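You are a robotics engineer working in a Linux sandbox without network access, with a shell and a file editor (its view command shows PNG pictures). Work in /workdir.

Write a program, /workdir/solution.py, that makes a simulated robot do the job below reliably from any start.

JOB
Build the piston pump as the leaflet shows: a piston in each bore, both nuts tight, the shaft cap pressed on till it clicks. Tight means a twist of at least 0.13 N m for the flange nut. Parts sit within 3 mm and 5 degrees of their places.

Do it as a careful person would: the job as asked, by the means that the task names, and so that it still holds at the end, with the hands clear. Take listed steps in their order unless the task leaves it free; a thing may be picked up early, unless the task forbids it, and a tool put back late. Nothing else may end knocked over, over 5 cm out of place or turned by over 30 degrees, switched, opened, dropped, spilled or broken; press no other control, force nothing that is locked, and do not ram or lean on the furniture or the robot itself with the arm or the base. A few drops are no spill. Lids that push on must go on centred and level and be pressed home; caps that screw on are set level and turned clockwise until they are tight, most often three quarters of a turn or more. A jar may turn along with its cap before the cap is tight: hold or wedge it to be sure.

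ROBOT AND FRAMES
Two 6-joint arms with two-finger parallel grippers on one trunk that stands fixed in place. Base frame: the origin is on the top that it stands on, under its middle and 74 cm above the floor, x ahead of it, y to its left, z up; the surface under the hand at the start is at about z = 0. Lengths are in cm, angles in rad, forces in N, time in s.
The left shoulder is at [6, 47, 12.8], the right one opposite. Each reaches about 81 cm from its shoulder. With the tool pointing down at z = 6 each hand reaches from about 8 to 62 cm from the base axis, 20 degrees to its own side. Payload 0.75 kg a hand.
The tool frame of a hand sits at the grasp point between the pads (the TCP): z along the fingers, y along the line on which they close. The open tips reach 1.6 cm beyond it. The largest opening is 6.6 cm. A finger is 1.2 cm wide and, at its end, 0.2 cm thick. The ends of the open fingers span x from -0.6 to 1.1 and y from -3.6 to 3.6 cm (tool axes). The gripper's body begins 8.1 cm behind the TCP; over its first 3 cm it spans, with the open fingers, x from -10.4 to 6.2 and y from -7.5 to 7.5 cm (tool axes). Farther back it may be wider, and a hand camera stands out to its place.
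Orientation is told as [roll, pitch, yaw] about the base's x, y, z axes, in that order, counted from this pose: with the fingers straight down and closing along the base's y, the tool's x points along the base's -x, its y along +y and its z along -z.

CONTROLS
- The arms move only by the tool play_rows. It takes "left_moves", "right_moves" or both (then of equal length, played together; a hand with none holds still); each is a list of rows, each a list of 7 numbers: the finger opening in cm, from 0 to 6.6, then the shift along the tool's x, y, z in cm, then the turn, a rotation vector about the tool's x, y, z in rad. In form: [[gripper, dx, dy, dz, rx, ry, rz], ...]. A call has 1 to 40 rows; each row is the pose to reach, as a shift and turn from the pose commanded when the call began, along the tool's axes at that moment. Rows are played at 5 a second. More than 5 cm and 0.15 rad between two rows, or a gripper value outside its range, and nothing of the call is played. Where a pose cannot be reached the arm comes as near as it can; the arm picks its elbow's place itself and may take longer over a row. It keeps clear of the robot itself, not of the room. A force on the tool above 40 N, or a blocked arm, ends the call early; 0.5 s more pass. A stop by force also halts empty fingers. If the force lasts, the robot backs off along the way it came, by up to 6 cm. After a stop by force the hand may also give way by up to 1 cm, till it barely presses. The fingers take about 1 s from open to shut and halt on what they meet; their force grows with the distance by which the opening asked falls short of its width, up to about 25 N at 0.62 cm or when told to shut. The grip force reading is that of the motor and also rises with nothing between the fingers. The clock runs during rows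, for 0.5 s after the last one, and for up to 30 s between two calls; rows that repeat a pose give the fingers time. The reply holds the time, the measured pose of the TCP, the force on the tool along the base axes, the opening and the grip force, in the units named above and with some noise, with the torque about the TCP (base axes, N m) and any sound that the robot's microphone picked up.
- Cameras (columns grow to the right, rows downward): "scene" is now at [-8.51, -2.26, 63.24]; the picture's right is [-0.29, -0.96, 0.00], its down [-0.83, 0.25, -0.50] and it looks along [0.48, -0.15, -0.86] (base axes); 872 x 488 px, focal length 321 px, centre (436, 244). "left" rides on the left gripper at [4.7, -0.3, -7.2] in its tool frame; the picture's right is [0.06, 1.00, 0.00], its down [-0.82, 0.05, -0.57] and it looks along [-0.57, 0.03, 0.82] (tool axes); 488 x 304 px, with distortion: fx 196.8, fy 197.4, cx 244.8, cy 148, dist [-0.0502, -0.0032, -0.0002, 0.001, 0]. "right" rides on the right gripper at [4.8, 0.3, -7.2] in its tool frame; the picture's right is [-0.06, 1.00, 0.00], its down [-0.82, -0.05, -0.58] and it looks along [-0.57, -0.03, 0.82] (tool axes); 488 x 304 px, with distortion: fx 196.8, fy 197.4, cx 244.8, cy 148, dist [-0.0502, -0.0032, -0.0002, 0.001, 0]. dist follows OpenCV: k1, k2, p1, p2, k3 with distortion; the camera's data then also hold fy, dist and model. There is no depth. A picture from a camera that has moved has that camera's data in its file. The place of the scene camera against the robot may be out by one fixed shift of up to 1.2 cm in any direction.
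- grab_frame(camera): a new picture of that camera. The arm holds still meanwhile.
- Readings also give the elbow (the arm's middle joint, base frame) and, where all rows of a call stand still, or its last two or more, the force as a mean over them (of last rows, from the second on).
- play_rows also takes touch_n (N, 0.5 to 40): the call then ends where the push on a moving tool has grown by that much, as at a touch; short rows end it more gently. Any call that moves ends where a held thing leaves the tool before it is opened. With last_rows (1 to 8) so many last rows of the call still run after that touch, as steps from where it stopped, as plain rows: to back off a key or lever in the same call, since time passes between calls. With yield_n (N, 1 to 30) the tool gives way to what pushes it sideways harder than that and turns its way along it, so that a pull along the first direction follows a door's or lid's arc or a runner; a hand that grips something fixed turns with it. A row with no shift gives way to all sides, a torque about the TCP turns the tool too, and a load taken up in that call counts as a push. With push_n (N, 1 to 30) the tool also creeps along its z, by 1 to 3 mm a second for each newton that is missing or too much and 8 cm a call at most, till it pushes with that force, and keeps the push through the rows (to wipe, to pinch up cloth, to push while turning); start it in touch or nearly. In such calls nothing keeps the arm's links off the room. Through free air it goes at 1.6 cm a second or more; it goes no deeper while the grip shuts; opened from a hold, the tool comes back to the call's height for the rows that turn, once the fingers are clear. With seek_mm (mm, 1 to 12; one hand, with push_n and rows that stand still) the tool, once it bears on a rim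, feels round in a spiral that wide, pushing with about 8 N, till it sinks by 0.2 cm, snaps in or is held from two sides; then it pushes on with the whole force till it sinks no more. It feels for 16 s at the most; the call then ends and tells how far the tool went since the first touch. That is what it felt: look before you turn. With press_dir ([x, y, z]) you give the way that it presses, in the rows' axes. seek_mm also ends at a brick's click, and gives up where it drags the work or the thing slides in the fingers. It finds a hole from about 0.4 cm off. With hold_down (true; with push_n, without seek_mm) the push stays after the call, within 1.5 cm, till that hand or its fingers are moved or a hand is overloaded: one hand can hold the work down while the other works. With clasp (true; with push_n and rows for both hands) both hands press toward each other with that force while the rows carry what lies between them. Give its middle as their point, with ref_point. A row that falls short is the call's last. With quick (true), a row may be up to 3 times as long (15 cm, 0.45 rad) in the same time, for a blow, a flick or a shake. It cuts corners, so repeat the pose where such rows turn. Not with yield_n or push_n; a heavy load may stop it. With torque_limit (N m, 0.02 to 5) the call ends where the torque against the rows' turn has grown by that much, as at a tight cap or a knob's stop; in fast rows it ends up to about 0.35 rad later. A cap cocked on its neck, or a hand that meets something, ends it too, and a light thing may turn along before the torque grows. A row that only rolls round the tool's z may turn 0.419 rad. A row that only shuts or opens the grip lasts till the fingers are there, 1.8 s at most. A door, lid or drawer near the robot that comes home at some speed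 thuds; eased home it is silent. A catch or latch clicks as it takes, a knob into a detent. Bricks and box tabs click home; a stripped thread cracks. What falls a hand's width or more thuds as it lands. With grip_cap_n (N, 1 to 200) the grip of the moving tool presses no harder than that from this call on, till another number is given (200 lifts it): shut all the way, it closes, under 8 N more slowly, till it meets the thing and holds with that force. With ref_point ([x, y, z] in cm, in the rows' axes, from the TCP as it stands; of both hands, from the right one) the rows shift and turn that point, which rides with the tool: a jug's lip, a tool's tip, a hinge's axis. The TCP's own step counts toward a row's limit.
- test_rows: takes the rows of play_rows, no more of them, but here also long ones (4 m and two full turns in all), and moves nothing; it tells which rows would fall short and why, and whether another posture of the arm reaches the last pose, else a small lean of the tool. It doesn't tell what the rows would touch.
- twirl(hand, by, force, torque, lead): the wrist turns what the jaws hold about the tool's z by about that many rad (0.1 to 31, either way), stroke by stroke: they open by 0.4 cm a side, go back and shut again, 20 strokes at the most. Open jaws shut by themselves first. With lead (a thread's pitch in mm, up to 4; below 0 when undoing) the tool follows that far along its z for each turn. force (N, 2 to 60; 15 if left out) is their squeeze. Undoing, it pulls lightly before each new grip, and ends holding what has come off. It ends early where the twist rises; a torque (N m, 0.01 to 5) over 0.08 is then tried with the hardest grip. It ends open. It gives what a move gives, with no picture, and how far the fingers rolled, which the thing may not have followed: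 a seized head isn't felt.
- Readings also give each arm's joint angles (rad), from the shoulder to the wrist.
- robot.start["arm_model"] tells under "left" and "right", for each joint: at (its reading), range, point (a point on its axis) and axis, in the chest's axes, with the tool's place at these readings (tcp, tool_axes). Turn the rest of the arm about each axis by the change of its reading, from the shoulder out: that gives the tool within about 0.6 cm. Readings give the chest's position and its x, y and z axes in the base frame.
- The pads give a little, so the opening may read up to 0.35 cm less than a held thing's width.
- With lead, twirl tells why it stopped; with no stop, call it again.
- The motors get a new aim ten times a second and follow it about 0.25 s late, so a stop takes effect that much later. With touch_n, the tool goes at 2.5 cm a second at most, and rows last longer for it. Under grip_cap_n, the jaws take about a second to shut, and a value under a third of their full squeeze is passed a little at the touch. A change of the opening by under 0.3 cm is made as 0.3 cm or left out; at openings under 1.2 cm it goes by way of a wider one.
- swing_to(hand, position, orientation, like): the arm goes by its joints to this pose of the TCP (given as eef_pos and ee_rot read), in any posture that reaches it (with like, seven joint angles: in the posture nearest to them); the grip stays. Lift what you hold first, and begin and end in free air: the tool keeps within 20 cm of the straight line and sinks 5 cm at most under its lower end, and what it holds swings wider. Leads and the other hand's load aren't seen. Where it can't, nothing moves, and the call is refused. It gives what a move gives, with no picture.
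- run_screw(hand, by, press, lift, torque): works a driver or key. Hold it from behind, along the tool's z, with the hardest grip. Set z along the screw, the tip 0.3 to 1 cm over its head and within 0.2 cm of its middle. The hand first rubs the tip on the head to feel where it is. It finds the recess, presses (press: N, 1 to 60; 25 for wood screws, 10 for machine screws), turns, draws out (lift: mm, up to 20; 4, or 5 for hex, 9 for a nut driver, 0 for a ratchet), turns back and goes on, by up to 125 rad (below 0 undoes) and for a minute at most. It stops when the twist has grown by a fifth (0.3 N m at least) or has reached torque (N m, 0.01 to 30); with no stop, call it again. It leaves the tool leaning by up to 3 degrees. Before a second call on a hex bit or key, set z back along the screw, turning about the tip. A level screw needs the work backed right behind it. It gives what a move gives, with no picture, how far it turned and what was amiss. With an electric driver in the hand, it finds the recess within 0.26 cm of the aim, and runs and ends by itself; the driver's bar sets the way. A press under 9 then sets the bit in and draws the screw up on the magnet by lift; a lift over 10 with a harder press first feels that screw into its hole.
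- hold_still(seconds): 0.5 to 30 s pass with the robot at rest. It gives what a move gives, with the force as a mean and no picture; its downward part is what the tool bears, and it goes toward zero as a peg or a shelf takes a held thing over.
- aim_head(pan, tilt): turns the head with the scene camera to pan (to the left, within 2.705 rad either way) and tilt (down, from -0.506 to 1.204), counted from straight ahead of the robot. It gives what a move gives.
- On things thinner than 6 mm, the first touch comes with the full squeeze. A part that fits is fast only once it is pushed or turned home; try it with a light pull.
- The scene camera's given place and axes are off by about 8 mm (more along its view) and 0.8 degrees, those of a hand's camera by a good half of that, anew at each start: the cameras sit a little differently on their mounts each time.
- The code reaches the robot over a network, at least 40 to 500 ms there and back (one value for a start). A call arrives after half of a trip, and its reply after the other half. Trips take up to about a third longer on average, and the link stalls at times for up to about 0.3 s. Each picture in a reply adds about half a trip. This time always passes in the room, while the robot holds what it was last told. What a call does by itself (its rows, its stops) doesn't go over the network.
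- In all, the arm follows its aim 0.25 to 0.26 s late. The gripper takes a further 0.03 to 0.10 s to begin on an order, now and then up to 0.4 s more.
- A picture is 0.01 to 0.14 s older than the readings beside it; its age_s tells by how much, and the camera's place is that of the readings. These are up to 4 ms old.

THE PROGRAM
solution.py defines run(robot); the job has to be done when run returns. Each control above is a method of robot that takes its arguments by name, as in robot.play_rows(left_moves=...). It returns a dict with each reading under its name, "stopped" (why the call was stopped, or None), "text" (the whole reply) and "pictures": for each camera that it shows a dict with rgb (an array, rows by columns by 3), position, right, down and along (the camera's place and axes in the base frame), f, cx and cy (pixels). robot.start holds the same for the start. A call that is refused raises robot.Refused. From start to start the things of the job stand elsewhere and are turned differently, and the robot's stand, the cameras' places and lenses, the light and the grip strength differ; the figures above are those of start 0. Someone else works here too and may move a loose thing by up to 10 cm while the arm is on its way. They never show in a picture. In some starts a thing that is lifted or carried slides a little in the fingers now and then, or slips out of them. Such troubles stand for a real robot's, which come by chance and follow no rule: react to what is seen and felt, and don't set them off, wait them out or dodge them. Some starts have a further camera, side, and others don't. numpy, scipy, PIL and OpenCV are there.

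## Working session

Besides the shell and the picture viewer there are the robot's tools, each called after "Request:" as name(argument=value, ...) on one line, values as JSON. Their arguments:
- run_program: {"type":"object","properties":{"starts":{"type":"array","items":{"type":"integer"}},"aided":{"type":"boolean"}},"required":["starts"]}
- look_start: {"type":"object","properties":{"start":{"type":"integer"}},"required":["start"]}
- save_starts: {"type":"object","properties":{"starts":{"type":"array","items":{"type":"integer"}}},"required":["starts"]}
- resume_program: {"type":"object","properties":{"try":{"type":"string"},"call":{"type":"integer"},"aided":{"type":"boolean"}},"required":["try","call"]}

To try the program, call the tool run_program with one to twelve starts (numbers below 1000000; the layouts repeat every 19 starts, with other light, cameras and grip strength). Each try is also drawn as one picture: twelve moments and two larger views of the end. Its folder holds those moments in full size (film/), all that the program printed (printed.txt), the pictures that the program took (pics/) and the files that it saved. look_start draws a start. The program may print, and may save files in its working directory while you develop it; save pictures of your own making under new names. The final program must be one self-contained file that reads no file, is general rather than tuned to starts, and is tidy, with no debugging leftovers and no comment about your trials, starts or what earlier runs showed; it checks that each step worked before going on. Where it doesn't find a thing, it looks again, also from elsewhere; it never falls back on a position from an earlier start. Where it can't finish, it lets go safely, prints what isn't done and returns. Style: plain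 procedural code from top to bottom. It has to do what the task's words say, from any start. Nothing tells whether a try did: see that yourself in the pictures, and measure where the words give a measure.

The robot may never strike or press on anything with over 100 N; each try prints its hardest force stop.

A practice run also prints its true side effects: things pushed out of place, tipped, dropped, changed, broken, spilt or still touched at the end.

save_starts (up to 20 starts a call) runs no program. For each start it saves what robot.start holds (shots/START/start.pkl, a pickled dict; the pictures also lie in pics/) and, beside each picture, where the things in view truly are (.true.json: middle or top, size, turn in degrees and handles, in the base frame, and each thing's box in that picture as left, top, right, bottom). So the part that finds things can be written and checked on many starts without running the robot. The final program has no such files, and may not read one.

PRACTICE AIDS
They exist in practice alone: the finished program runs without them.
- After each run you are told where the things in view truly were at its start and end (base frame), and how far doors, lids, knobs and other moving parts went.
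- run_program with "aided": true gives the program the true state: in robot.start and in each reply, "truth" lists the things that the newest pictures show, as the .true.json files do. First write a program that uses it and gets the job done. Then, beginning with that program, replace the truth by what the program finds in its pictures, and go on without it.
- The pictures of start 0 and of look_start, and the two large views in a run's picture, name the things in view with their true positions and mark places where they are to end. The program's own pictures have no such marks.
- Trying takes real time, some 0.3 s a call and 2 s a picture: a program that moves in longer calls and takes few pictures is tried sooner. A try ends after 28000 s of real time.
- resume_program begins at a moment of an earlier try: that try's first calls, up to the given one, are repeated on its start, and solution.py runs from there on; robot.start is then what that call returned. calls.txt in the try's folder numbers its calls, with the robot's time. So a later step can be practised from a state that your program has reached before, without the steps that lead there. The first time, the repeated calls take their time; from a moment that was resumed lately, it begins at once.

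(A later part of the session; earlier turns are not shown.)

```bash
cd /workdir/dev; cat src/e_plan.py; cat src/h_special.py src/i_main.py
```

```text
# ---------------------------------------------------------------- planning grips and ways

TIP = np.array([0.37, 0, 1.63])
TILTS = (0, 0.15, 0.3, 0.45, 0.6)
FAR_TILTS = (*TILTS, 0.75, 0.9)
RIGHTING_TILTS = (-0.7, 0.85, -0.85, 1.0)
SPINS = np.arange(ROUND) * TURN / ROUND
SAFE_HEIGHT = 12.5


def grid(xs, ys, zs):
    return np.stack(np.meshgrid(xs, ys, zs), -1).reshape(-1, 3)


def hull_points(opening):
    """Points all over the gripper, in the tool's frame."""
    points = [grid(np.linspace(-3, 3, 5), np.linspace(-7.5, 7.5, 13), (-8.1, -11)),
              grid((-10.8, -8, -5.5), (-2.5, 0, 2.5), (-10.2, -12.5, -15)), grid((6.6, 4), (-1.5, 1.5), (-7.2, -10)),
              grid((-3, 3), (-3, 3), (-14, -17, -20, -23))]
    for back in (0, 0.5, 1, 1.7, 2.5, 3.3, 4.2, 5.2, 6.2, 7.4, 8.6):
        across = np.linspace(max(-0.122 - 0.366 * back, -2.5), 0.875 + 0.197 * back, 3 + int(back / 2))
        for side in (1, -1):
            points.append(grid(across, side * (opening / 2 + np.array([0.1 * back, 0.21 + 0.44 * back])), (TIP[2] - back,)))
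    return np.vstack(points)


def held_points(hand):
    name = ARMS[hand]['held']
    return moved(BODIES[name]['pose'], edges_of(name, np.array([99, 0, 0]))[::3, :3])


def obstacles(without=()):
    """The solids of all things that stand in the room, with the table and the robot's own column and feet."""
    names = [name for name in BODIES if name not in without and BODIES[name]['parent'] not in HANDS]
    fixed = solid([(0, 0, 1, 0)]) + rod(5.5, 0, 3) + rod(3.5, 0, 70, -1)
    for arm in ARMS.values():
        fixed += rod(10.5, 0, 5, *arm['shoulder'][:2]) + rod(7.5, 0, 17, *arm['shoulder'][:2])
    return np.concatenate([pieces_of(fixed, 'solid'), solids_of(names, np.eye(4))])


def clearance(points, solids):
    middle = points.mean(0)
    near = (solids[..., :3] @ middle - solids[..., 3]).max(1) < norm(points - middle, axis=1).max() + 4
    solids = solids[near].astype(np.float32)
    gaps = points.astype(np.float32) @ solids[..., :3].reshape(-1, 3).T - solids[..., 3].ravel()
    return gaps.reshape(len(points), -1, FACES).max(2).min(initial=4)


def arm_clearance(hand, q):
    """How far the forearm stays from the leaflet, the only thing that is tall enough to be in its way."""
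    if 'leaflet' not in BODIES:
        return 4
    points = links(hand, q)[1]
    return clearance(np.linspace(points[2], points[3], 8), solids_of(['leaflet'], np.eye(4)) + (0, 0, 0, 3))


def is_lying(pose):
    return lean_of(pose) > 1


def grip_on(name, source, spin, tilt):
    """The tool's pose in the frame of the part that it grips. The fingertips stay off the table."""
    pinch, depth = part_of(name).pinch, part_of(name).depth
    if is_lying(source):
        depth = 0.4
    elif source[2, 3] < 1 or not BODIES[name]['parent']:
        depth = min(depth, pinch - 0.08)
    if kind_of(name) == 'nut':
        spin += TURN / 12
    return tool_pose((0, 0, pinch), spin, tilt) @ frame((0, 0, depth) - TIP)


def awkwardness(hand, tool, rise, points, solids):
    """The cost of working at a pose and straight above it: infinite if it is out of reach or something is in the way."""
    postures = [motor_angles(hand, raised(tool, height)) for height in (0, rise)]
    if not all(in_range(q, 0.06) for q in postures) or abs(tool[2, 1]) > 0.1:
        return np.inf
    gap = min(clearance(moved(raised(tool, height), points), solids) for height in (0, rise / 2, rise))
    cramped = clearance(moved(tool, points[points[:, 2] < -2]), solids)
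    if gap < -0.05 or min(arm_clearance(hand, q) for q in postures) < 0.5:
        return np.inf
    return (4 * max(0, 0.5 - gap) + 2 * max(0, 1.5 - cramped) + 3 * max(0, 1.0 - postures[1][2])
            + 0.15 * postures[0][5] ** 2 + 0.3 * abs(postures[0][3]))


def easiest(choices, rise, opening, without):
    """Of several lists of tool poses, the one that is easiest for one of the hands, with that hand."""
    solids, points = obstacles(without), hull_points(opening)
    costs = [(max(awkwardness(hand, tool, rise, points, solids) for tool in tools) + 4 * lean_of(tools[0] @ POINTING_DOWN)
              + 0.5 * (hand != STATE['busy']), hand, tools) for hand in HANDS for tools in choices]
    cost, hand, tools = min(costs, key=lambda choice: choice[0])
    if cost == np.inf:
        raise Stuck(f'the {without[0]} is out of reach')
    return hand, tools


def plan_move(name, source, seat):
    """The best way to take a part from a pose to a seat: the cost, the hand, the grip and the part's turn on the seat."""
    part, goal, rise = part_of(name), raised(seat_pose(seat), seat.release), headroom(name, seat) - seat.release + 2.6
    solids, points = obstacles([name]), hull_points(part.opening)
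    lift = max(4, part.height - part.pinch + 3.3)
    turns = np.subtract.outer(np.arange(ROUND), np.arange(ROUND)) % (ROUND // part.symmetry)
    # A nut is held by its flats, and the housing so that its ears do not hide the base from the camera.
    likings = {'nut': np.where(np.arange(ROUND) % 7, np.inf, 0), 'housing': 0.8 * np.abs(np.cos(SPINS))}
    liking = likings.get(None if is_lying(source) else kind_of(name), 0 * SPINS)
    best = np.inf, None, None, None
    for tilt in RIGHTING_TILTS if is_lying(source) else TILTS if seat.carrier else FAR_TILTS:
        for hand in HANDS if best[0] > 2 * abs(tilt) else ():
            grips = [grip_on(name, source, spin, tilt) for spin in SPINS]
            taking = [cost if cost == np.inf else cost + awkwardness(hand, source @ grip, lift, points, solids)
                      for cost, grip in zip(liking, grips)]
            if min(taking) < best[0]:
                putting = [awkwardness(hand, goal @ grip, rise, points, solids) for grip in grips]
                costs = np.where((turns == 0) | (kind_of(name) == 'nut'), np.add.outer(taking, putting), np.inf) + 2 * abs(tilt)
                take, put = np.unravel_index(costs.argmin(), costs.shape)
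                if costs[take, put] < best[0]:
                    best = costs[take, put], hand, grips[take], upright(yaw=SPINS[put] - SPINS[take])
    return best


def within_reach(hand, tool):
    """Joint angles for a pose; where it is too far or too high, with the fingers tilted away from the shoulder."""
    across = np.array([*polar(1, bearing_from(hand, tool[:3, 3]) - TURN / 4), 0])
    for tilt in np.arange(0, 1.2, 0.05):
        q = motor_angles(hand, frame(tool[:3, 3], across * tilt) @ frame(-tool[:3, 3]) @ tool)
        if in_range(q, 0.08):
            break
    return np.clip(q, LOWEST + 0.08, HIGHEST - 0.08)


def through(postures):
    legs = [np.linspace(a, b, 2 + int(np.abs(b - a).max() / 0.04))[1:] for a, b in zip(postures, postures[1:])]
    return np.vstack([postures[0], *legs])


def way_to(hand, tool):
    """The lowest way to a pose that is clear of everything. A long way also passes over all that may have been moved."""
    arm = ARMS[hand]
    points, solids = hull_points(max(arm['opening'], arm['width'])), obstacles()
    if arm['held']:
        points = np.vstack([points, held_points(hand)])
    ends = pose_of(hand), tool
    lowest = 0 if norm((ends[0] - tool)[:2, 3]) < 5 else SAFE_HEIGHT + moved(tool, np.zeros(3))[2] - moved(tool, points)[:, 2].min()
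    ways = []
    for height in [lowest] + [height for height in (12, 16, 20, 25, 31, 38, 45) if height > lowest]:
        for pull in (0, 0.35):
            vias = []
            for end in ends:
                inward = (arm['shoulder'] - end[:3, 3]) * (1, 1, 0) * pull * (range_from(hand, end[:3, 3]) > 34)
                high = raised(end, max(0, height - end[2, 3]))
                vias.append([within_reach(hand, high), within_reach(hand, frame(inward) @ high)])
            path = through([arm['q'], *vias[0], *vias[1][::-1], within_reach(hand, tool)])
            tools = [true_tool(hand, q) for q in path]
            away = [min(norm(pose[:3, 3] - end[:3, 3]) for end in ends) for pose in tools]
            spare = min(min(clearance(moved(pose, points), solids), arm_clearance(hand, q)) - min(2.0, 0.3 * distance)
                        for pose, q, distance in zip(tools, path, away))
            if spare > 0:
                return path
            ways.append((spare, path))
    return max(ways, key=lambda way: way[0])[1]


def travel(hand, tool):
    """Goes from one pose in free air to another, after the other arm has made room."""
    arm, other = ARMS[hand], HANDS[hand == 'left']
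    if STATE['busy'] == other:
        park(other)
    STATE['busy'] = hand
    for _ in range(3):
        if not arm['in step']:
            get_in_step(hand)
        path = way_to(hand, tool)
        follow(hand, timed(hand, path, 3.0))
        if norm((true_tool(hand, path[-1]) - pose_of(hand))[:3, 3]) < 1.8:
            return
        arm['in step'] = False
        slide(hand, raised(pose_of(hand), 2))


def park(hand):
    travel(hand, tool_pose(ARMS[hand]['shoulder'] * (1, 1, 0) + (26, 0, 36), 0))
    STATE['busy'] = None


# ---------------------------------------------------------------- fine moves
# Small moves stick and jerk. A dive from above, with shoulder, elbow and wrist all sliding, misses its aim by much the
# same amount each time, so the miss is learned and trimmed away. After a dive the arm creeps on downward, smoothly.

def miss(hand, goal, point):
    """How far a point that rides with the tool is from where the goal would have it."""
    return moved(goal, point) - moved(pose_of(hand), point)


def lift_angles(hand, q, point):
    """The change of the joints that lifts a point of the tool straight up by 1 cm."""
    tool, points, axes = links(hand, q)
    motion = np.cross(axes, moved(tool, point) - points)
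    change = np.array([0, -0.6, -1, 0, 0, 0])
    change[[0, 4]] = np.linalg.solve(motion[[0, 4], :2].T, -(change @ motion)[:2])
    return change / (change @ motion)[2]


def use_trim(hand, *place):
    """Goes on with the trim that was learned at this place."""
    arm = ARMS[hand]
    arm['trim'] = arm['trims'].setdefault(place, {'angles': np.zeros(6), 'dives': 0})
    arm['trim']['dives'] = min(arm['trim']['dives'], 2)


def dive(hand, goal, point, height=2.2, learn=True):
    """Comes down onto a pose from this height above it."""
    arm, end = ARMS[hand], motor_angles(hand, goal)
    trim, lift = arm['trim'], lift_angles(hand, end, point)
    way = np.where(np.abs(lift) > 0.001, np.sign(lift), 0).astype(int)
    up, down = leads(hand, end)[[1 + way, 1 - way], np.arange(6)] + trim['angles']
    top = end + height * lift
    rising = timed(hand, straight(hand, pose_of(hand), true_tool(hand, top)), 1.3)
    falling = np.linspace(top, end, 2 + int(max(1, height / 0.8)))
    reply = send(hand, [*(rising + up), top + up, *(falling + down)])
    if learn and not reply['stopped']:
        trim['dives'] += 1
        trim['angles'] = np.clip(trim['angles'] + (end - arm['q']) / min(trim['dives'], 3), -0.03, 0.03)


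def line_up(hand, goal, point, tolerance, height=2.2):
    """Dives onto a pose again and again until a point of the tool is where it should be."""
    for attempt in range(7):
        dive(hand, goal, point, height)
        if norm(miss(hand, goal, point) * (1, 1, 0.5)) < tolerance * (1 + attempt / 5):
            return True
    return False


def lower(hand, goal, speed=0.6):
    """Goes on straight down to a pose."""
    return follow(hand, timed(hand, straight(hand, pose_of(hand), goal), speed), ARMS[hand]['trim']['angles'])


def push_down(hand, goal, point, overshoot):
    """Goes down to a pose in steps and makes up for the arm's lag. The soft arm pushes with some 9 N for each cm that
    it is asked to go beyond what stops it, so the overshoot limits the force. Gives the height that is left."""
    aside, lag, stalls, height, clicks = np.zeros(3), 0, 0, -miss(hand, goal, point)[2], STATE['clicks']
    for _ in range(30):
        wanted = max(0, height - 0.8)
        depth = min(overshoot, height - wanted + lag)
        reply = lower(hand, frame(aside) @ raised(goal, height - depth), 0.4)
        off = miss(hand, goal, point)
        gained, height = height + off[2], -off[2]
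        stalls = stalls + 1 if gained < 0.05 else 0
        if height < 0.03 or stalls and depth == overshoot or stalls > 2 and height < 0.3:
            break
        if reply['stopped'] or STATE['clicks'] > clicks:
            break
        aside = np.clip(aside + 0.6 * off * (gained > 0.1), -0.3, 0.3) * (1, 1, 0)
        lag = np.clip(lag + 0.6 * (height - wanted) + 0.2 * (wanted == 0), 0, overshoot)
    return height


def wait(seconds):
    return note(STATE['robot'].hold_still(seconds=seconds))


# ---------------------------------------------------------------- pistons, nuts and cap

STROKE = TURN / 6
DROP_PER_STROKE = 0.025
TIGHT = 0.21
ROLL = np.eye(6)[5]


def tops_of(names):
    return np.array([moved(pose_of(name), np.array([0, 0, part_of(name).height])) for name in names])


def check_seats(hand, seats):
    """Sees how high each of these parts stands in its seat."""
    view = look(hand)
    for name, seat in seats.items():
        if not find_on_seat(view, name, seat):
            raise Mishap(name)


def press(seats, beyond):
    """Presses one or two parts with the fingertips until they are home or this far beyond. Tells whether they are home."""
    names = list(seats)
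    seat, tops = seats[names[0]], tops_of(names)
    home = seat_pose(seat)[2, 3] + part_of(names[0]).height
    middle, across = tops.mean(0), tops[-1] - tops[0]
    headings = np.arctan2(across[1], across[0]) + TURN / 4 + np.arange(0, TURN, TURN / (2 if len(names) == 2 else 16))
    opening = 2.3 if 'bearing' in seats else max(0.3, norm(across) - 0.25)
    hand, (tool, _) = easiest([[tool_pose((*middle[:2], z + 0.4), heading, tilt) @ frame(-TIP) for z in (middle[2], home)]
                               for heading in headings for tilt in TILTS], 3.2, opening, names)
    tips = TIP + (0.4 * (lean_of(tool @ POINTING_DOWN) > 0.1), 0, 0.1)

    def over(points, height):
        pose = tool.copy()
        pose[:3, 3] = (*points.mean(0)[:2], points[:, 2].max() + height) - tool[:3, :3] @ tips
        return pose
    ARMS[hand]['opening'] = opening
    travel(hand, over(tops, 3.4))
    check_seats(hand, seats)
    if not all(is_seated(name, seats[name]) for name in names):
        return False
    use_trim(hand, 'press', kind_of(names[0]))
    dive(hand, over(tops_of(names), 1.3), tips)
    refit_round(look(hand), seat)
    line_up(hand, over(tops_of(names), 0.5), tips, 0.1)
    homes = np.array(places_of(names)) if kind_of(names[0]) == 'piston' else tops_of(names)
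    homes[:, 2] = home - beyond
    left = push_down(hand, over(homes, 0), tips, 4.2) - beyond
    slide(hand, raised(pose_of(hand), tops[:, 2].max() + 3.4 - moved(pose_of(hand), tips)[2]), 1.0)
    loosen_pump()
    check_seats(hand, seats)
    return all(off_seat(name, seats[name])[2, 3] < (0.6 if left < 0.2 else 0.25) for name in names)


def press_in(seats, clicks=0):
    """Brings one or two push-fit parts into their seats and presses them home, with as many clicks as they should give."""
    clicks += STATE['clicks']
    for _ in range(6):
        for name, seat in seats.items():
            install(name, seat)
        try:
            if press(seats, 0.6 * (STATE['clicks'] < clicks)) and STATE['clicks'] >= clicks:
                break
        except Mishap as mishap:
            recover(mishap.args[0])
    else:
        raise Stuck(f'the {name} does not go home')
    for name, seat in seats.items():
        place_body(name, seat.carrier, seat.pose, IN_PLACE * PLAY['shaft'])


def fit_pistons(numbers):
    """The loose retainer tips if one piston is pushed into it alone. So the first two are stood on opposite holes and
    pressed in together; they then hold the retainer for the others."""
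    release = 4.0 if len(numbers) == 2 else 1.8
    press_in({f'piston {number + 1}': Seat('barrel', upright(*polar(BORE_CIRCLE, number * TURN / 7), 1.1), 4.3, release)
              for number in numbers})


def is_tight(hand, end):
    """Turns on in small steps until the twist stays high, or the nut's corners begin to force the jaws apart."""
    arm, twists, width = ARMS[hand], [0, 0], part_of('nut').width
    while arm['command'][5] < end + 0.3:
        reply = send(hand, [arm['command'] + 0.03 * ROLL] * 2)
        twists.append(abs(np.dot(reply[hand + '_wrist_torque'], pose_of(hand)[:3, 2])))
        width = min(width, arm['width'])
        if min(twists[-3:]) > TIGHT or arm['width'] > width + 0.045:
            return np.mean(twists[-3:]) > 0.16
        if len(twists) > 6 and np.mean(twists[-4:]) < 0.09:
            break
    return False


def run_nut(name, hand, first, angle):
    """Screws the gripped nut down by rolling the wrist to and fro, and tells whether it got tight."""
    arm, tips = ARMS[hand], TIP * (0, 0, 1)
    lag = np.array([0, 0, -0.2])

    def stroke_start():
        q = motor_angles(hand, frame(lag) @ raised(pose_of('base') @ first, BODIES[name]['pose'][2, 3]))
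        return q + (leads(hand, q)[1] + arm['trim']['angles']) * (1 - ROLL)
    start = stroke_start()
    send(hand, [start + angle * ROLL])
    for _ in range(45):
        low = BODIES[name]['pose'][2, 3] < 5.4
        angles = np.linspace(angle, STROKE, 2 + int((STROKE - angle) / (0.1 if low else 0.22)))[1:]
        reply = send(hand, [start + turned * ROLL for turned in angles], torque_limit=0.13)
        if reply['stopped'] and is_tight(hand, start[5] + STROKE):
            return True
        if reply['stopped'] or abs(arm['width'] + 0.05 - part_of(name).width) > 0.2:
            return False
        BODIES[name]['pose'][2, 3] = max(5.2, BODIES[name]['pose'][2, 3] - DROP_PER_STROKE)
        lag = np.clip(lag + 0.4 * miss(hand, raised(pose_of('base') @ first, BODIES[name]['pose'][2, 3]), tips), -0.7, 0.7)
        end, start, angle = arm['command'], stroke_start(), 0
        send(hand, [end, start + STROKE * ROLL, start, start, start], [2.6] * 6)
    return False


def check_nut(hand, name):
    view = look(hand)
    refit_round(view, Seat('base', None, 0))
    loosen(name, (0.03, 0.03, 0.03, 0.005, 0.005, 0.25))
    if not track(view, name, (0.05, 0.05, 0.4, 0.02, 0.02, 0.2)):
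        raise Mishap(name)


def tighten(name, side):
    """The fingers have room for a sixth of a turn only, facing the housing and leaning a little away from it."""
    first = tool_pose((side * STUD, 0, 0.4), np.pi * (side > 0), 0.08) @ frame(-TIP * (0, 0, 1), (0, 0, -STROKE / 2))

    def above(height, angle):
        return raised(pose_of('base') @ first, BODIES[name]['pose'][2, 3] + height) @ upright(yaw=angle)
    hand, _ = easiest([[above(0, 0), above(0, STROKE)]], 4.0, 2.6, [name])
    ARMS[hand]['opening'] = 2.8
    travel(hand, above(4.0, STROKE / 2))
    check_nut(hand, name)
    angle = (-yaw_of(BODIES[name]['pose']) + 0.08) % STROKE - 0.08
    use_trim(hand, 'turn', name)
    dive(hand, above(1.8, angle), TIP)
    line_up(hand, above(0.05, angle), TIP, 0.12)
    set_grip(hand, 0)
    tight = run_nut(name, hand, first, angle)
    BODIES[name]['pose'] = upright(side * STUD, 0, BODIES[name]['pose'][2, 3], yaw_of(relative(hand, 'base')[0]) + STROKE / 2)
    let_go(hand, 2.8, 3.5)
    check_nut(hand, name)
    return tight and BODIES[name]['pose'][2, 3] < 5.6


def fit_nut(name, side):
    for _ in range(6):
        if not on_pump(name):
            install(name, Seat('base', upright(side * STUD, 0, 5.2), 1.8, 0.9))
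        try:
            if tighten(name, side):
                return
        except Mishap as mishap:
            recover(mishap.args[0])
    raise Stuck(f'{name} does not get tight')




# ---------------------------------------------------------------- the job

def nearer_stud():
    """The side of the base whose stud is nearer to the nuts."""
    return 1 if 'nut 1' not in BODIES or relative('nut 1', 'base')[0][0, 3] > 0 else -1


def fit_nuts():
    side = nearer_stud()
    fit_nut('nut 1', side)
    fit_nut('nut 2', -side)


STEPS = [
    ('valve plate', install, 'valve plate', Seat('base', upright(z=4.0), 1.6)),
    ('barrel', install, 'barrel', Seat('base', upright(z=4.6), 1.0)),
    ('collar', install, 'collar', Seat('barrel', upright(z=4.0), 1.0)),
    ('retainer', install, 'retainer', Seat('barrel', upright(z=4.9), 0.5)),
    *[(f'piston in bore {numbers[0] + 1}', fit_pistons, numbers) for numbers in ((0, 3), (5,), (1,), (4,), (6,), (2,))],
    ('shaft', press_in, {'shaft': Seat('barrel', upright(z=1.0), 4.4, 0.1)}),
    ('thrust plate', install, 'thrust plate', Seat('barrel', upright(z=5.85), 5.95)),
    ('bearing', press_in, {'bearing': Seat('barrel', upright(z=6.4), 5.4, 4.3)}),
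    ('housing', install, 'housing', Seat('base', upright(z=4.0), 7.0)),
    ('nuts', fit_nuts),
    ('cap', press_in, {'cap': Seat('barrel', upright(z=10.25), 1.55, 0.25)}, 1),
]


def clear_hands():
    """Sets down what is still held and takes both hands away from the work."""
    for arm in ARMS.values():
        if arm['held']:
            recover(arm['held'])
    if STATE['busy']:
        park(STATE['busy'])


def run(robot):
    begin(robot)
    done = 0
    try:
        look_round()
        for _, action, *arguments in STEPS:
            action(*arguments)
            done += 1
    except (Stuck, robot.Refused) as trouble:
        print(f'Stopped, because {trouble}. Not done:', ', '.join(step[0] for step in STEPS[done:]))
    try:
        clear_hands()
    except (Stuck, Mishap, robot.Refused) as trouble:
        print('The hands could not be cleared:', trouble)
```

```bash
cd /workdir/dev; cat src/g_work.py; cat harness.py
```

```text
# ---------------------------------------------------------------- taking and putting

IN_GRIP = np.array([0.05, 0.03, 0.06, 0.012, 0.03, 0.015])
SAGGED = (0.03, 0.03, 0.6, 0.005, 0.005, 0.005)
SLIPPED = (0.3, 0.03, 0.5, 0.02, 0.2, 0.06)
IN_PLACE = np.array([0.05, 0.05, 0.03, 0.008, 0.008, 0.03])
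ASKEW = (0.25, 0.25, 0.4, 0.08, 0.08, 0.1)
PLAY = {'shaft': (0.5, 0.5, 1, 2.5, 2.5, 1), 'piston': (1.5, 1.5, 2, 8, 8, 0.1), 'nut': (1, 1, 2, 3, 3, 3)}
# How far a part is pushed past what stops it. A harder push would turn the thin plates in the fingers.
OVERSHOOT = {'valve plate': 0.7, 'retainer': 0.7, 'thrust plate': 0.7, 'piston': 1.15, 'bearing': 2.6, 'cap': 2.0}
SOCKETS = {'piston rack': 1.8, 'shaft rack': 2.8}
# Where to aim, try after try, ahead and aside of a seat: the camera tells least well how far ahead a part is.
RETRIES = ((0, 0), (-0.1, 0), (0.1, 0), (0, 0.1), (0, -0.1), (-0.2, 0), (0.2, 0))
# A place for a part: what carries it, its pose on that, the height over it at which it meets the first rim, and the
# height at which it is let go if it is then pressed or screwed home.
Seat = namedtuple('Seat', 'carrier pose gate release', defaults=[0])


def resting_pose(name):
    pose = pose_of(name)
    return pose if lean_of(pose) > 0.12 else levelled(pose)


def seat_pose(seat):
    return levelled(pose_of(seat.carrier)) @ seat.pose


def off_seat(name, seat):
    return inv(seat.pose) @ relative(name, seat.carrier)[0]


def on_pump(name):
    return name in BODIES and BODIES[name]['parent'] in ('base', 'barrel')


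def refit_round(view, seat):
    """Fits what carries a seat, and on the pump also the parts that guide the next ones."""
    if seat.carrier in RACKS:
        track(view, seat.carrier, NUDGED)
    else:
        guides = 'retainer' if on_pump('retainer') else 'collar', 'barrel', 'shaft', 'housing'
        for name in ('base', *filter(on_pump, guides)):
            fit(view, name, 0.5)


def loosen_pump():
    for name in filter(on_pump, ('retainer', 'barrel', 'shaft')):
        loosen(name, IN_PLACE * (0.5, 0.5, 0, 0.5, 0.5, 2 if name == 'retainer' else 0.5))


def check_place(hand, name):
    """Makes sure that a part still stands where it was seen."""
    view, parent = look(hand), BODIES[name]['parent']
    fit(view, hand + ' fingers')
    if parent in RACKS and visible_edges(view, parent)[1] > 0.2 and not track(view, parent, NUDGED):
        raise Mishap(parent)
    if not track(view, name, NUDGED * (0.4 if parent else 1)):
        raise Mishap(name)


def check_hold(name, share, seat=None):
    """Sees how a part sits in the fingers, and where it is against its seat."""
    view, pose = look(BODIES[name]['parent']), pose_of(name)
    if seat:
        refit_round(view, seat)
    pads = inv(BODIES[name]['pose']) @ frame(TIP - (0, 0, part_of(name).depth))
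    loosen(name, about(pads, IN_GRIP * share))
    return track(view, name, about(inv(pose) @ frame(pose[:3, 3]), SAGGED), about(pads, SLIPPED))


def take(name, hand, grip):
    arm, part = ARMS[hand], part_of(name)

    def above(height):
        return raised(resting_pose(name) @ grip, height)
    clear = 1.3 if is_lying(pose_of(name)) else part.height - part.pinch + part.depth
    arm['opening'] = part.opening
    # A tilted hand has to stand back to see the part.
    height, pointing = max(clear + 3.2, SAFE_HEIGHT - moved(above(0), TIP)[2]), above(0)[:3, 2]
    back = max(0, height / -pointing[2] - 4 / (norm(pointing[:2]) + 1e-6)) * (above(0)[2, 0] < 0)
    travel(hand, frame(pointing * (-back, -back, 0)) @ above(height))
    check_place(hand, name)
    if back:
        travel(hand, above(clear + 3.2))
    use_trim(hand, 'take', BODIES[name]['parent'] or name)
    dive(hand, above(clear + 1.0), TIP)
    check_place(hand, name)
    line_up(hand, above(0.08), TIP, 0.11, max(2.2, clear + 1))
    set_grip(hand, 0)
    if abs(arm['width'] + 0.1 - part.width) > 0.33:
        raise Mishap(name)
    held = inv(pose_of(hand)) @ pose_of(name)
    place_body(name, hand, frame((0, -moved(held, np.array([0, 0, part.pinch]))[1], 0)) @ held, np.zeros(6))
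    arm['held'] = name
    STATE['stock'].discard(name)
    slide(hand, raised(pose_of(hand), 4.0), 1.0)
    check_hold(name, 1)


def aim(name, seat, height):
    """The tool's pose that holds a part this high over its seat, in line with what guides it there."""
    pose = raised(seat_pose(seat), height)
    if seat.carrier == 'barrel' and on_pump('shaft'):
        shaft = pose_of('shaft')
        pose[:2, 3] = (shaft[:3, 3] + shaft[:3, 2] * min(10.8, pose[2, 3] - shaft[2, 3]))[:2]
    elif seat.carrier == 'barrel' and name == 'retainer':
        pose[:2, 3] = pose_of('collar')[:2, 3]
    elif seat.carrier == 'barrel' and kind_of(name) == 'piston':
        holes = moved(pose_of('retainer'), np.array([(*polar(BORE_CIRCLE, k * TURN / 7), 0.4) for k in range(7)]))
        pose[:2, 3] += 0.7 * (holes[norm(holes - pose[:3, 3], axis=1).argmin()] - pose[:3, 3])[:2]
    return pose @ inv(BODIES[name]['pose'])


def foot_of(name):
    return BODIES[name]['pose'][:3, 3]


def retainer_tilt(name):
    """The retainer rocks on its collar under the lightest touch, so its tilt tells when a piston bears on it."""
    view, cov = look(BODIES[name]['parent']), STATE['cov'].copy()
    x, y = relative(name, 'retainer')[0][:2, 3]
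    pivot = upright(yaw=np.arctan2(y, x)) @ upright(1.49)
    loosen('retainer', about(pivot, (0.04, 0.04, 0.005, 0.02, 0.1, 0.03)))
    found = best_fit(view, 'retainer')
    STATE['cov'] = cov
    if found['merit'] < 0.4:
        return 1.0
    return twist(inv(relative('retainer', view['camera'])[0] @ pivot) @ found['pose'] @ pivot)[4]


def stand_piston(name, seat):
    """Sets a piston's foot into the mouth of its hole. The arm's own creep does the last millimetres."""
    hand, goal = BODIES[name]['parent'], aim(name, seat, seat.release)
    outward = np.array([*polar(0.2, bearing_from(hand, goal[:3, 3])), 1])
    line_up(hand, frame(0.3 * outward) @ goal, foot_of(name), 0.055)
    for _ in range(10):
        height = -miss(hand, goal, foot_of(name))[2]
        if height < -0.06 or height < 0.14 and retainer_tilt(name) > 0.03:
            break
        wait(np.clip((height - 0.1) * 20, 1, 4))


def has_entered(name, seat, lean):
    """Whether a part is on its seat, or far enough in to be pressed or screwed home."""
    off = off_seat(name, seat)
    return norm(off[:2, 3]) < 0.4 and off[2, 3] < max(seat.release + 0.33, seat.gate - 0.55 if seat.release else 0) and lean_of(off) < lean


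def insert(name, seat):
    """Lines a part up over the first rim on its way, dives through it and goes on down."""
    hand, bottom, gripped = BODIES[name]['parent'], max(seat.release, 0.1), BODIES[name]['pose']
    # The arm gives way forward under load. That frees a ring that was aimed short, and jams one that went too far.
    short = 0 if kind_of(name) == 'piston' else 0.035
    for attempt, (ahead, aside) in enumerate(RETRIES):
        offset = frame(about_z(bearing_from(hand, pose_of(name)[:3, 3])) @ (ahead - short, aside, 0))
        line_up(hand, offset @ aim(name, seat, seat.gate + 0.3), foot_of(name), 0.07 if seat.gate else 0.3)
        dive(hand, offset @ aim(name, seat, max(seat.gate - 0.6, bottom - 0.05)), foot_of(name), learn=False)
        if off_seat(name, seat)[2, 3] > bottom + 0.1:
            overshoot = OVERSHOOT.get(kind_of(name), 1.2) * (1 + 0.08 * attempt)
            push_down(hand, offset @ aim(name, seat, bottom), foot_of(name), overshoot)
        sure = check_hold(name, 0.5) or off_seat(name, seat)[2, 3] < bottom + 0.2
        if sure and has_entered(name, seat, 0.15):
            return
        slide(hand, raised(pose_of(hand), seat.gate + 1.2 - off_seat(name, seat)[2, 3]), 1.0)
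        if not ARMS[hand]['in step']:
            get_in_step(hand)
        loosen_pump()
        if not check_hold(name, 1, seat) or lean_of(inv(gripped) @ BODIES[name]['pose']) > 0.3:
            break
    raise Mishap(name)


def let_go(hand, opening, rise):
    ARMS[hand]['held'] = None
    set_grip(hand, opening)
    slide(hand, raised(pose_of(hand), rise), 1.0)


def headroom(name, seat):
    """How high over its seat a part has to come in: the housing passes over the whole shaft."""
    return 12.4 if name == 'housing' and seat.carrier else seat.gate


def check_rest(hand, name, seat):
    """Sees how a part has come to rest."""
    view = look(hand)
    if seat.carrier:
        fit(view, 'base' if on_pump(name) else seat.carrier, 0.5)
    seen = track(view, name, ASKEW)
    refit_round(view, seat)
    return seen and off_seat(name, seat)[2, 3] > -0.5


def put(name, seat):
    hand, entry = BODIES[name]['parent'], headroom(name, seat)
    travel(hand, aim(name, seat, entry + 3.0))
    check_hold(name, 0.25, seat)
    use_trim(hand, 'put', kind_of(name), seat.carrier)
    dive(hand, aim(name, seat, entry + 0.9), foot_of(name))
    check_hold(name, 0 if kind_of(name) == 'piston' else 0.25, seat)
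    if entry > seat.gate:
        lower(hand, aim(name, seat, seat.gate + 1.0), 0.6)
        check_hold(name, 0.25, seat)
    if kind_of(name) == 'piston' and seat.release > seat.gate - 0.5:
        stand_piston(name, seat)
    elif name == 'retainer' and seat.carrier == 'barrel':
        # It would spring out of the fingers if it were pushed against the collar's rim, so it is let go just over it.
        line_up(hand, aim(name, seat, seat.gate + 0.12), foot_of(name), 0.04)
    else:
        insert(name, seat)
    height = max(seat.release, off_seat(name, seat)[2, 3] - 0.15) if seat.release else 0
    doubt = IN_PLACE * PLAY.get(kind_of(name), 1) if seat.carrier else (0.3, 0.3, 0.02, 0.002, 0.002, 0.05)
    place_body(name, seat.carrier, raised(seat.pose, height), doubt)
    part = part_of(name)
    let_go(hand, part.opening, part.height - part.pinch + 3)
    loosen_pump()
    seen = seat.release or check_rest(hand, name, seat)
    if entry - height > 4.5:
        slide(hand, raised(pose_of(hand), entry - height - 2), 1.0)
    if not seen:
        raise Mishap(name)


def carry(name, seat):
    """Takes a part to a seat with one hand, if one can reach both. Tells whether it could."""
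    cost, hand, grip, turn = plan_move(name, resting_pose(name), seat)
    if cost < np.inf:
        take(name, hand, grip)
        put(name, seat._replace(pose=seat.pose @ turn))
    return cost < np.inf


def free_spots(name):
    """Places on the table with room round them, those that are nearest to both arms first."""
    solids = obstacles([name])[1:]
    spots = [spot for spot in grid(np.arange(14, 51, 4), np.arange(-32, 33, 4), (0,))
             if norm(spot) > 20 and clearance(spot + grid((-4, 0, 4), (-4, 0, 4), (1, 5)), solids) > 2]
    return [upright(*spot) for spot in sorted(spots, key=lambda spot: max(range_from(hand, spot) for hand in HANDS))]


def hand_over(name, seat):
    """Stands a part on the table, at the place from which it is taken on to its seat most easily. Tells whether it could."""
    ways = []
    for spot in free_spots(name)[:40]:
        cost = plan_move(name, resting_pose(name), Seat(None, spot, 0))[0]
        cost += plan_move(name, spot, seat)[0] if cost < np.inf else 0
        ways += [(cost, spot)] if cost < np.inf else []
        if len(ways) == 6:
            break
    return bool(ways) and carry(name, Seat(None, min(ways, key=lambda way: way[0])[1], 0))


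def stand_up(name, seat):
    """Stands a part up that has toppled: a slim one in its socket, any other on the table.
    Where it lies too awkwardly for that, it is first laid down in the open."""
    rack, source = rack_of(name), pose_of(name)
    if kind_of(name) not in SLIM and hand_over(name, seat):
        lose(name)
    elif kind_of(name) not in SLIM or rack not in BODIES or not carry(name, Seat(rack, frame(RACKS[rack][name]), SOCKETS[rack])):
        tools = [[source @ grip_on(name, source, spin, tilt)] for spin in SPINS for tilt in (-1.9, -1.6, -1.3, 1.3, 1.6, 1.9)]
        hand, (tool,) = easiest(tools, 4, part_of(name).opening, [name])
        take(name, hand, inv(source) @ tool)
        recover(name)


def set_down(hand):
    """Sets what a hand holds on the table, as upright as the arm can hold it."""
    name, here = ARMS[hand]['held'], pose_of(hand)[:3, 3]
    solids, points = obstacles([name]), hull_points(ARMS[hand]['width'] + 1)
    tools = [tool_pose(spot[:3, 3], bearing_from(hand, spot[:3, 3]), tilt)
             for spot in free_spots(name) for tilt in (*FAR_TILTS, -0.3, -0.6, -0.8)]
    tools = [raised(tool, 0.1 - moved(tool, np.vstack([points, held_points(hand)]))[:, 2].min()) for tool in tools]
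    tool = min(tools, key=lambda tool: awkwardness(hand, tool, 3, points, solids) + 0.03 * norm(tool[:3, 3] - here)
               + 6 * lean_of(tool @ BODIES[name]['pose']))
    travel(hand, raised(tool, 4))
    use_trim(hand, 'set down')
    push_down(hand, tool, TIP, 0.7)


def recover(name):
    """Gets the hand clear after a mishap, and forgets the thing that it happened to."""
    hand = STATE['busy']
    if ARMS[hand]['held'] and not has_let_slip(hand):
        try:
            set_down(hand)
        except Mishap:
            pass
    lose(name)
    let_go(hand, max(ARMS[hand]['opening'], min(OPEN, ARMS[hand]['width'] + 1.2)), 4.0)
    loosen_pump()


def is_seated(name, seat):
    turned = name in ('valve plate', 'retainer') and abs(wrapped(yaw_of(off_seat(name, seat)), TURN / part_of(name).symmetry)) > 0.08
    return on_pump(name) and not turned and has_entered(name, seat, 0.2 if kind_of(name) == 'piston' else 0.09)


def install(name, seat):
    """Brings a part to its seat, from wherever it is or gets to."""
    for _ in range(10):
        try:
            if name not in BODIES:
                find(name, seat)
            if is_seated(name, seat):
                return
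            if is_lying(pose_of(name)):
                stand_up(name, seat)
            elif not carry(name, seat) and not hand_over(name, seat):
                raise Stuck(f'the {name} is out of reach')
        except Mishap as mishap:
            recover(mishap.args[0])
    raise Stuck(f'the {name} does not stay in place')




# ---- dev harness
import pickle as _pk, time as _time, traceback as _tb, types as _ty
np.set_printoptions(precision=2,suppress=True,linewidth=220)
_LOG=[]; _OFFSET=[0]; _OUT=[]; _V=[1]; _VIEW=[]; _CK={}; _EV=[]
def _N(): return len(_LOG)-1+_OFFSET[0]
def _p(*a): _OUT.append(' '.join(str(x) for x in a))
def _ev(*a): _p('!!',*a); _EV.append('%d '%_N()+' '.join(str(x) for x in a))
def _wrap(robot):
    w=_ty.SimpleNamespace(start=robot.start,Refused=robot.Refused); _LOG.append(('start',{},robot.start))
    def mk(n):
        def f(**kw):
            _flush()
            try: r=getattr(robot,n)(**kw)
            except robot.Refused as e:
                _LOG.append((n,kw,str(e))); _ev('REFUSED',n,e); raise
            _LOG.append((n,kw,r)); STATE['reply']=r if 't' in r else STATE.get('reply')
            if r.get('stopped'): (_p if 'torque' in r['stopped'] else _ev)('STOPPED',_N(),r['stopped'][:90])
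            for l in r.get('text','').split('\n'):
                if any(k in l for k in ('ound','heard','short','could not','click')): _ev('TEXT',l[:100])
            return r
        return f
    for n in('play_rows','test_rows','grab_frame','twirl','swing_to','hold_still','aim_head'): setattr(w,n,mk(n))
    return w
def _dump(): return _pk.dumps((ARMS,BODIES,{k:v for k,v in STATE.items() if k not in('robot','views','reply')}))
def _t(): return (STATE.get('reply') or {}).get('t')
def ck(tag):
    _CK[tag]=(_N(),_dump()); _p('== checkpoint',tag,'call',_N(),'t',_t(),'cpu %.0f'%_time.process_time())
def restore(robot,blob):
    a,b,s=_pk.loads(blob); ARMS.update(a); BODIES.update(b); STATE.update(s); STATE['robot']=robot
    for k,v in dict(clicks=0,leads=[],last_seen={},stock={n for n in BODIES if BODIES[n]['parent'] in RACKS}).items(): STATE.setdefault(k,v)
    for h,a in ARMS.items():
        a.setdefault('in step',True)
        q=joints_for(h,read_tool(robot.start,h))
        if np.abs(q-a['q']).max()>0.012: _ev('DESYNC',h,q-a['q']); a['command']=a['command']+q-a['q']; a['q']=q; a['in step']=False
def _step(k,label,action):
    def w(*args):
        _p('STEP',k,label); STATE['label']=label
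        try: action(*args)
        except Exception as e: _ev('FAIL',label,repr(e),[(f.name,f.lineno) for f in _tb.extract_tb(e.__traceback__) if f.name[0]!='_' and f.name not in('f','run','main','w')][-5:]); ck('fail'); raise
        ck('s%d'%k)
    return w
STEPS[:]=[(s[0],_step(k,s[0],s[1]),*s[2:]) for k,s in enumerate(STEPS)]
def steps(first=0,last=99):
    for label,action,*args in STEPS[first:last+1]: action(*args)
whole=run
def run(robot):
    try: main(_wrap(robot)); _ev('END OK')
    except Exception as e: _ev('EXC',STATE.get('label'),repr(e),[(f.name,f.lineno) for f in _tb.extract_tb(e.__traceback__) if f.name[0]!='_' and f.name not in('f','run','main','w')][-5:])
    finally:
        _flush(); ck('end'); _pk.dump(_LOG,open('log.pkl','wb')); _pk.dump(_CK,open('ck.pkl','wb')); open('trace.txt','w').write('\n'.join(_OUT)+'\n')
        print('\n'.join(e[:230] for e in _EV[-7:]))
def _debug():
    g=globals()
    def hook(name,after=None,before=None):
        fn=g[name]
        def w(*a,**k):
            pre=before(*a,**k) if before else None
            r=fn(*a,**k)
            if after: after(r,pre,*a,**k)
            return r
        g[name]=w
    def rad(hand,goal,pt): return (about_z(bearing_from(hand,goal[:3,3])).T@-miss(hand,goal,pt)*10).round(1)
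    def bf(f,p0,view,name,search=None):
        if 'pose' in f: _p('    fit %-12s %.2f/%.2f'%(name,f['merit'],f['share']),twist(inv(p0)@f['pose']))
        if _VIEW and _VIEW[0] is view: _VIEW[2].append(name)
    hook('best_fit',bf,lambda view,name,search=None:relative(name,view['camera'])[0])
    hook('dive',lambda r,_,hand,goal,pt,*a,**k:_p('    dive',_N(),rad(hand,goal,pt),'rot',(twist(goal@inv(pose_of(hand)))[3:]*1e3).round(0),'n',ARMS[hand]['trim']['dives'],'trim',(ARMS[hand]['trim']['angles']*1e3).round(0)))
    def lk(v,_,hand): _VIEW[:]=[v,_N(),[]]; _p('  look',_N(),hand)
    hook('look',lk)
    hook('set_grip',lambda r,_,hand,o:_p('  grip',_N(),o,'-> width',r[hand+'_width'],'force',r[hand+'_grasp_force']))
    hook('travel',lambda r,_,hand,tool:_p('  travel',_N(),hand,tool[:3,3],'miss',miss(hand,tool,TIP),'t',_t()))
    hook('lower',lambda r,_,hand,goal,s:_p('    lower',_N(),pose_of(hand)[:3,3],'lag',rad(hand,goal,TIP),r[hand+'_force']))
    hook('push_down',lambda r,_,hand,goal,pt,o:_p('  pushed',_N(),'left %.2f'%r,rad(hand,goal,pt)))
    hook('take',None,lambda name,hand,grip:_p('TAKE',name,hand,'tilt %.2f'%np.arccos(-grip[2,2]),pose_of(name)[:3,3]))
    hook('put',lambda r,_,name,seat:_p('  rests',name,twist(off_seat(name,seat))),lambda name,seat:_p('PUT',name,seat.carrier,twist(seat.pose)))
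    hook('check_hold',lambda r,_,name,*a:_p('  hold',r,twist(POINTING_DOWN@BODIES[name]['pose'])))
    hook('retainer_tilt',lambda r,_,name:_p('    tilt %.3f'%r))
    hook('press',lambda r,_,*a:_p('  pressed',r),lambda seats,b:_p('PRESS',list(seats)))
    hook('find_on_seat',lambda r,_,view,name,seat:_p('  onseat',name,r,twist(off_seat(name,seat)) if r else ''))
    hook('evidence',lambda r,_,view:_p('    fit ev %.0f'%r))
    hook('look_at',None,lambda point,height,turn=0:_p('  LOOK AT',point,height,turn))
    hook('slide',lambda r,_,hand,goal,s=0:_p('    slide',_N(),pose_of(hand)[:3,3]))
    hook('check_nut',lambda r,_,hand,name:_p('  nut',twist(BODIES[name]['pose'])))
    hook('recover',None,lambda name:(_ev('MISHAP',name,[f.name for f in _tb.extract_tb(__import__('sys').exc_info()[2]) if f.name not in('w','f')][-3:],pose_of(name)[:3,3] if name in BODIES else ''),ck('mishap%d'%_N())))
    hook('look_round',lambda *a:(_p('  SURVEY',[(n,twist(pose_of(n))[[0,1,5]]) for n in (*LANDMARKS,'leaflet') if n in BODIES]),ck('survey')))
    hook('lose',None,lambda name:_p('    fit LOSE',name))
    hook('find',lambda r,_,name,*a:_ev('FOUND',name,BODIES[name]['parent'],twist(pose_of(name))))
    hook('hand_over',None,lambda name,seat:_p('HAND OVER',name))
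    hook('tighten',lambda r,_,*a:_p('  TIGHT',r))
    def sd(r,_,hand,cmds,openings=(),**o):
        import sys
        if sys._getframe(2).f_code.co_name in('run_nut','is_tight') and not len(openings): _p('    S',_N(),pose_of(hand)[:3,3],'q6 %.3f'%ARMS[hand]['q'][5],((ARMS[hand]['command']-ARMS[hand]['q'])*1000).round().astype(int),r[hand+'_wrist_torque'][2],r[hand+'_force'],r[hand+'_width'],r['t'])
    hook('send',sd)
def _flush():
    if _V and _VIEW:
        view,n,names=_VIEW; _VIEW.clear(); S=2
        im=cv2.resize(np.clip(view['image'],0,255).astype(np.uint8),None,fx=S,fy=S,interpolation=cv2.INTER_CUBIC)[...,::-1].copy()
        col=((255,0,255),(0,255,255),(0,255,0),(0,0,255),(255,255,0))
        for k,nm in enumerate(dict.fromkeys(names)):
            if nm not in BODIES: continue
            e,_=visible_edges(view,nm)
            for u in project(view,moved(inv(pose_of(view['camera']))@pose_of(nm),e[:,:3])): cv2.circle(im,tuple(np.round(((u+.5)*S-.5)*16).astype(int).tolist()),12,col[k%5],-1,cv2.LINE_AA,4)
        cv2.imwrite('o%03d.jpg'%n,im,[1,88])
_debug()
```

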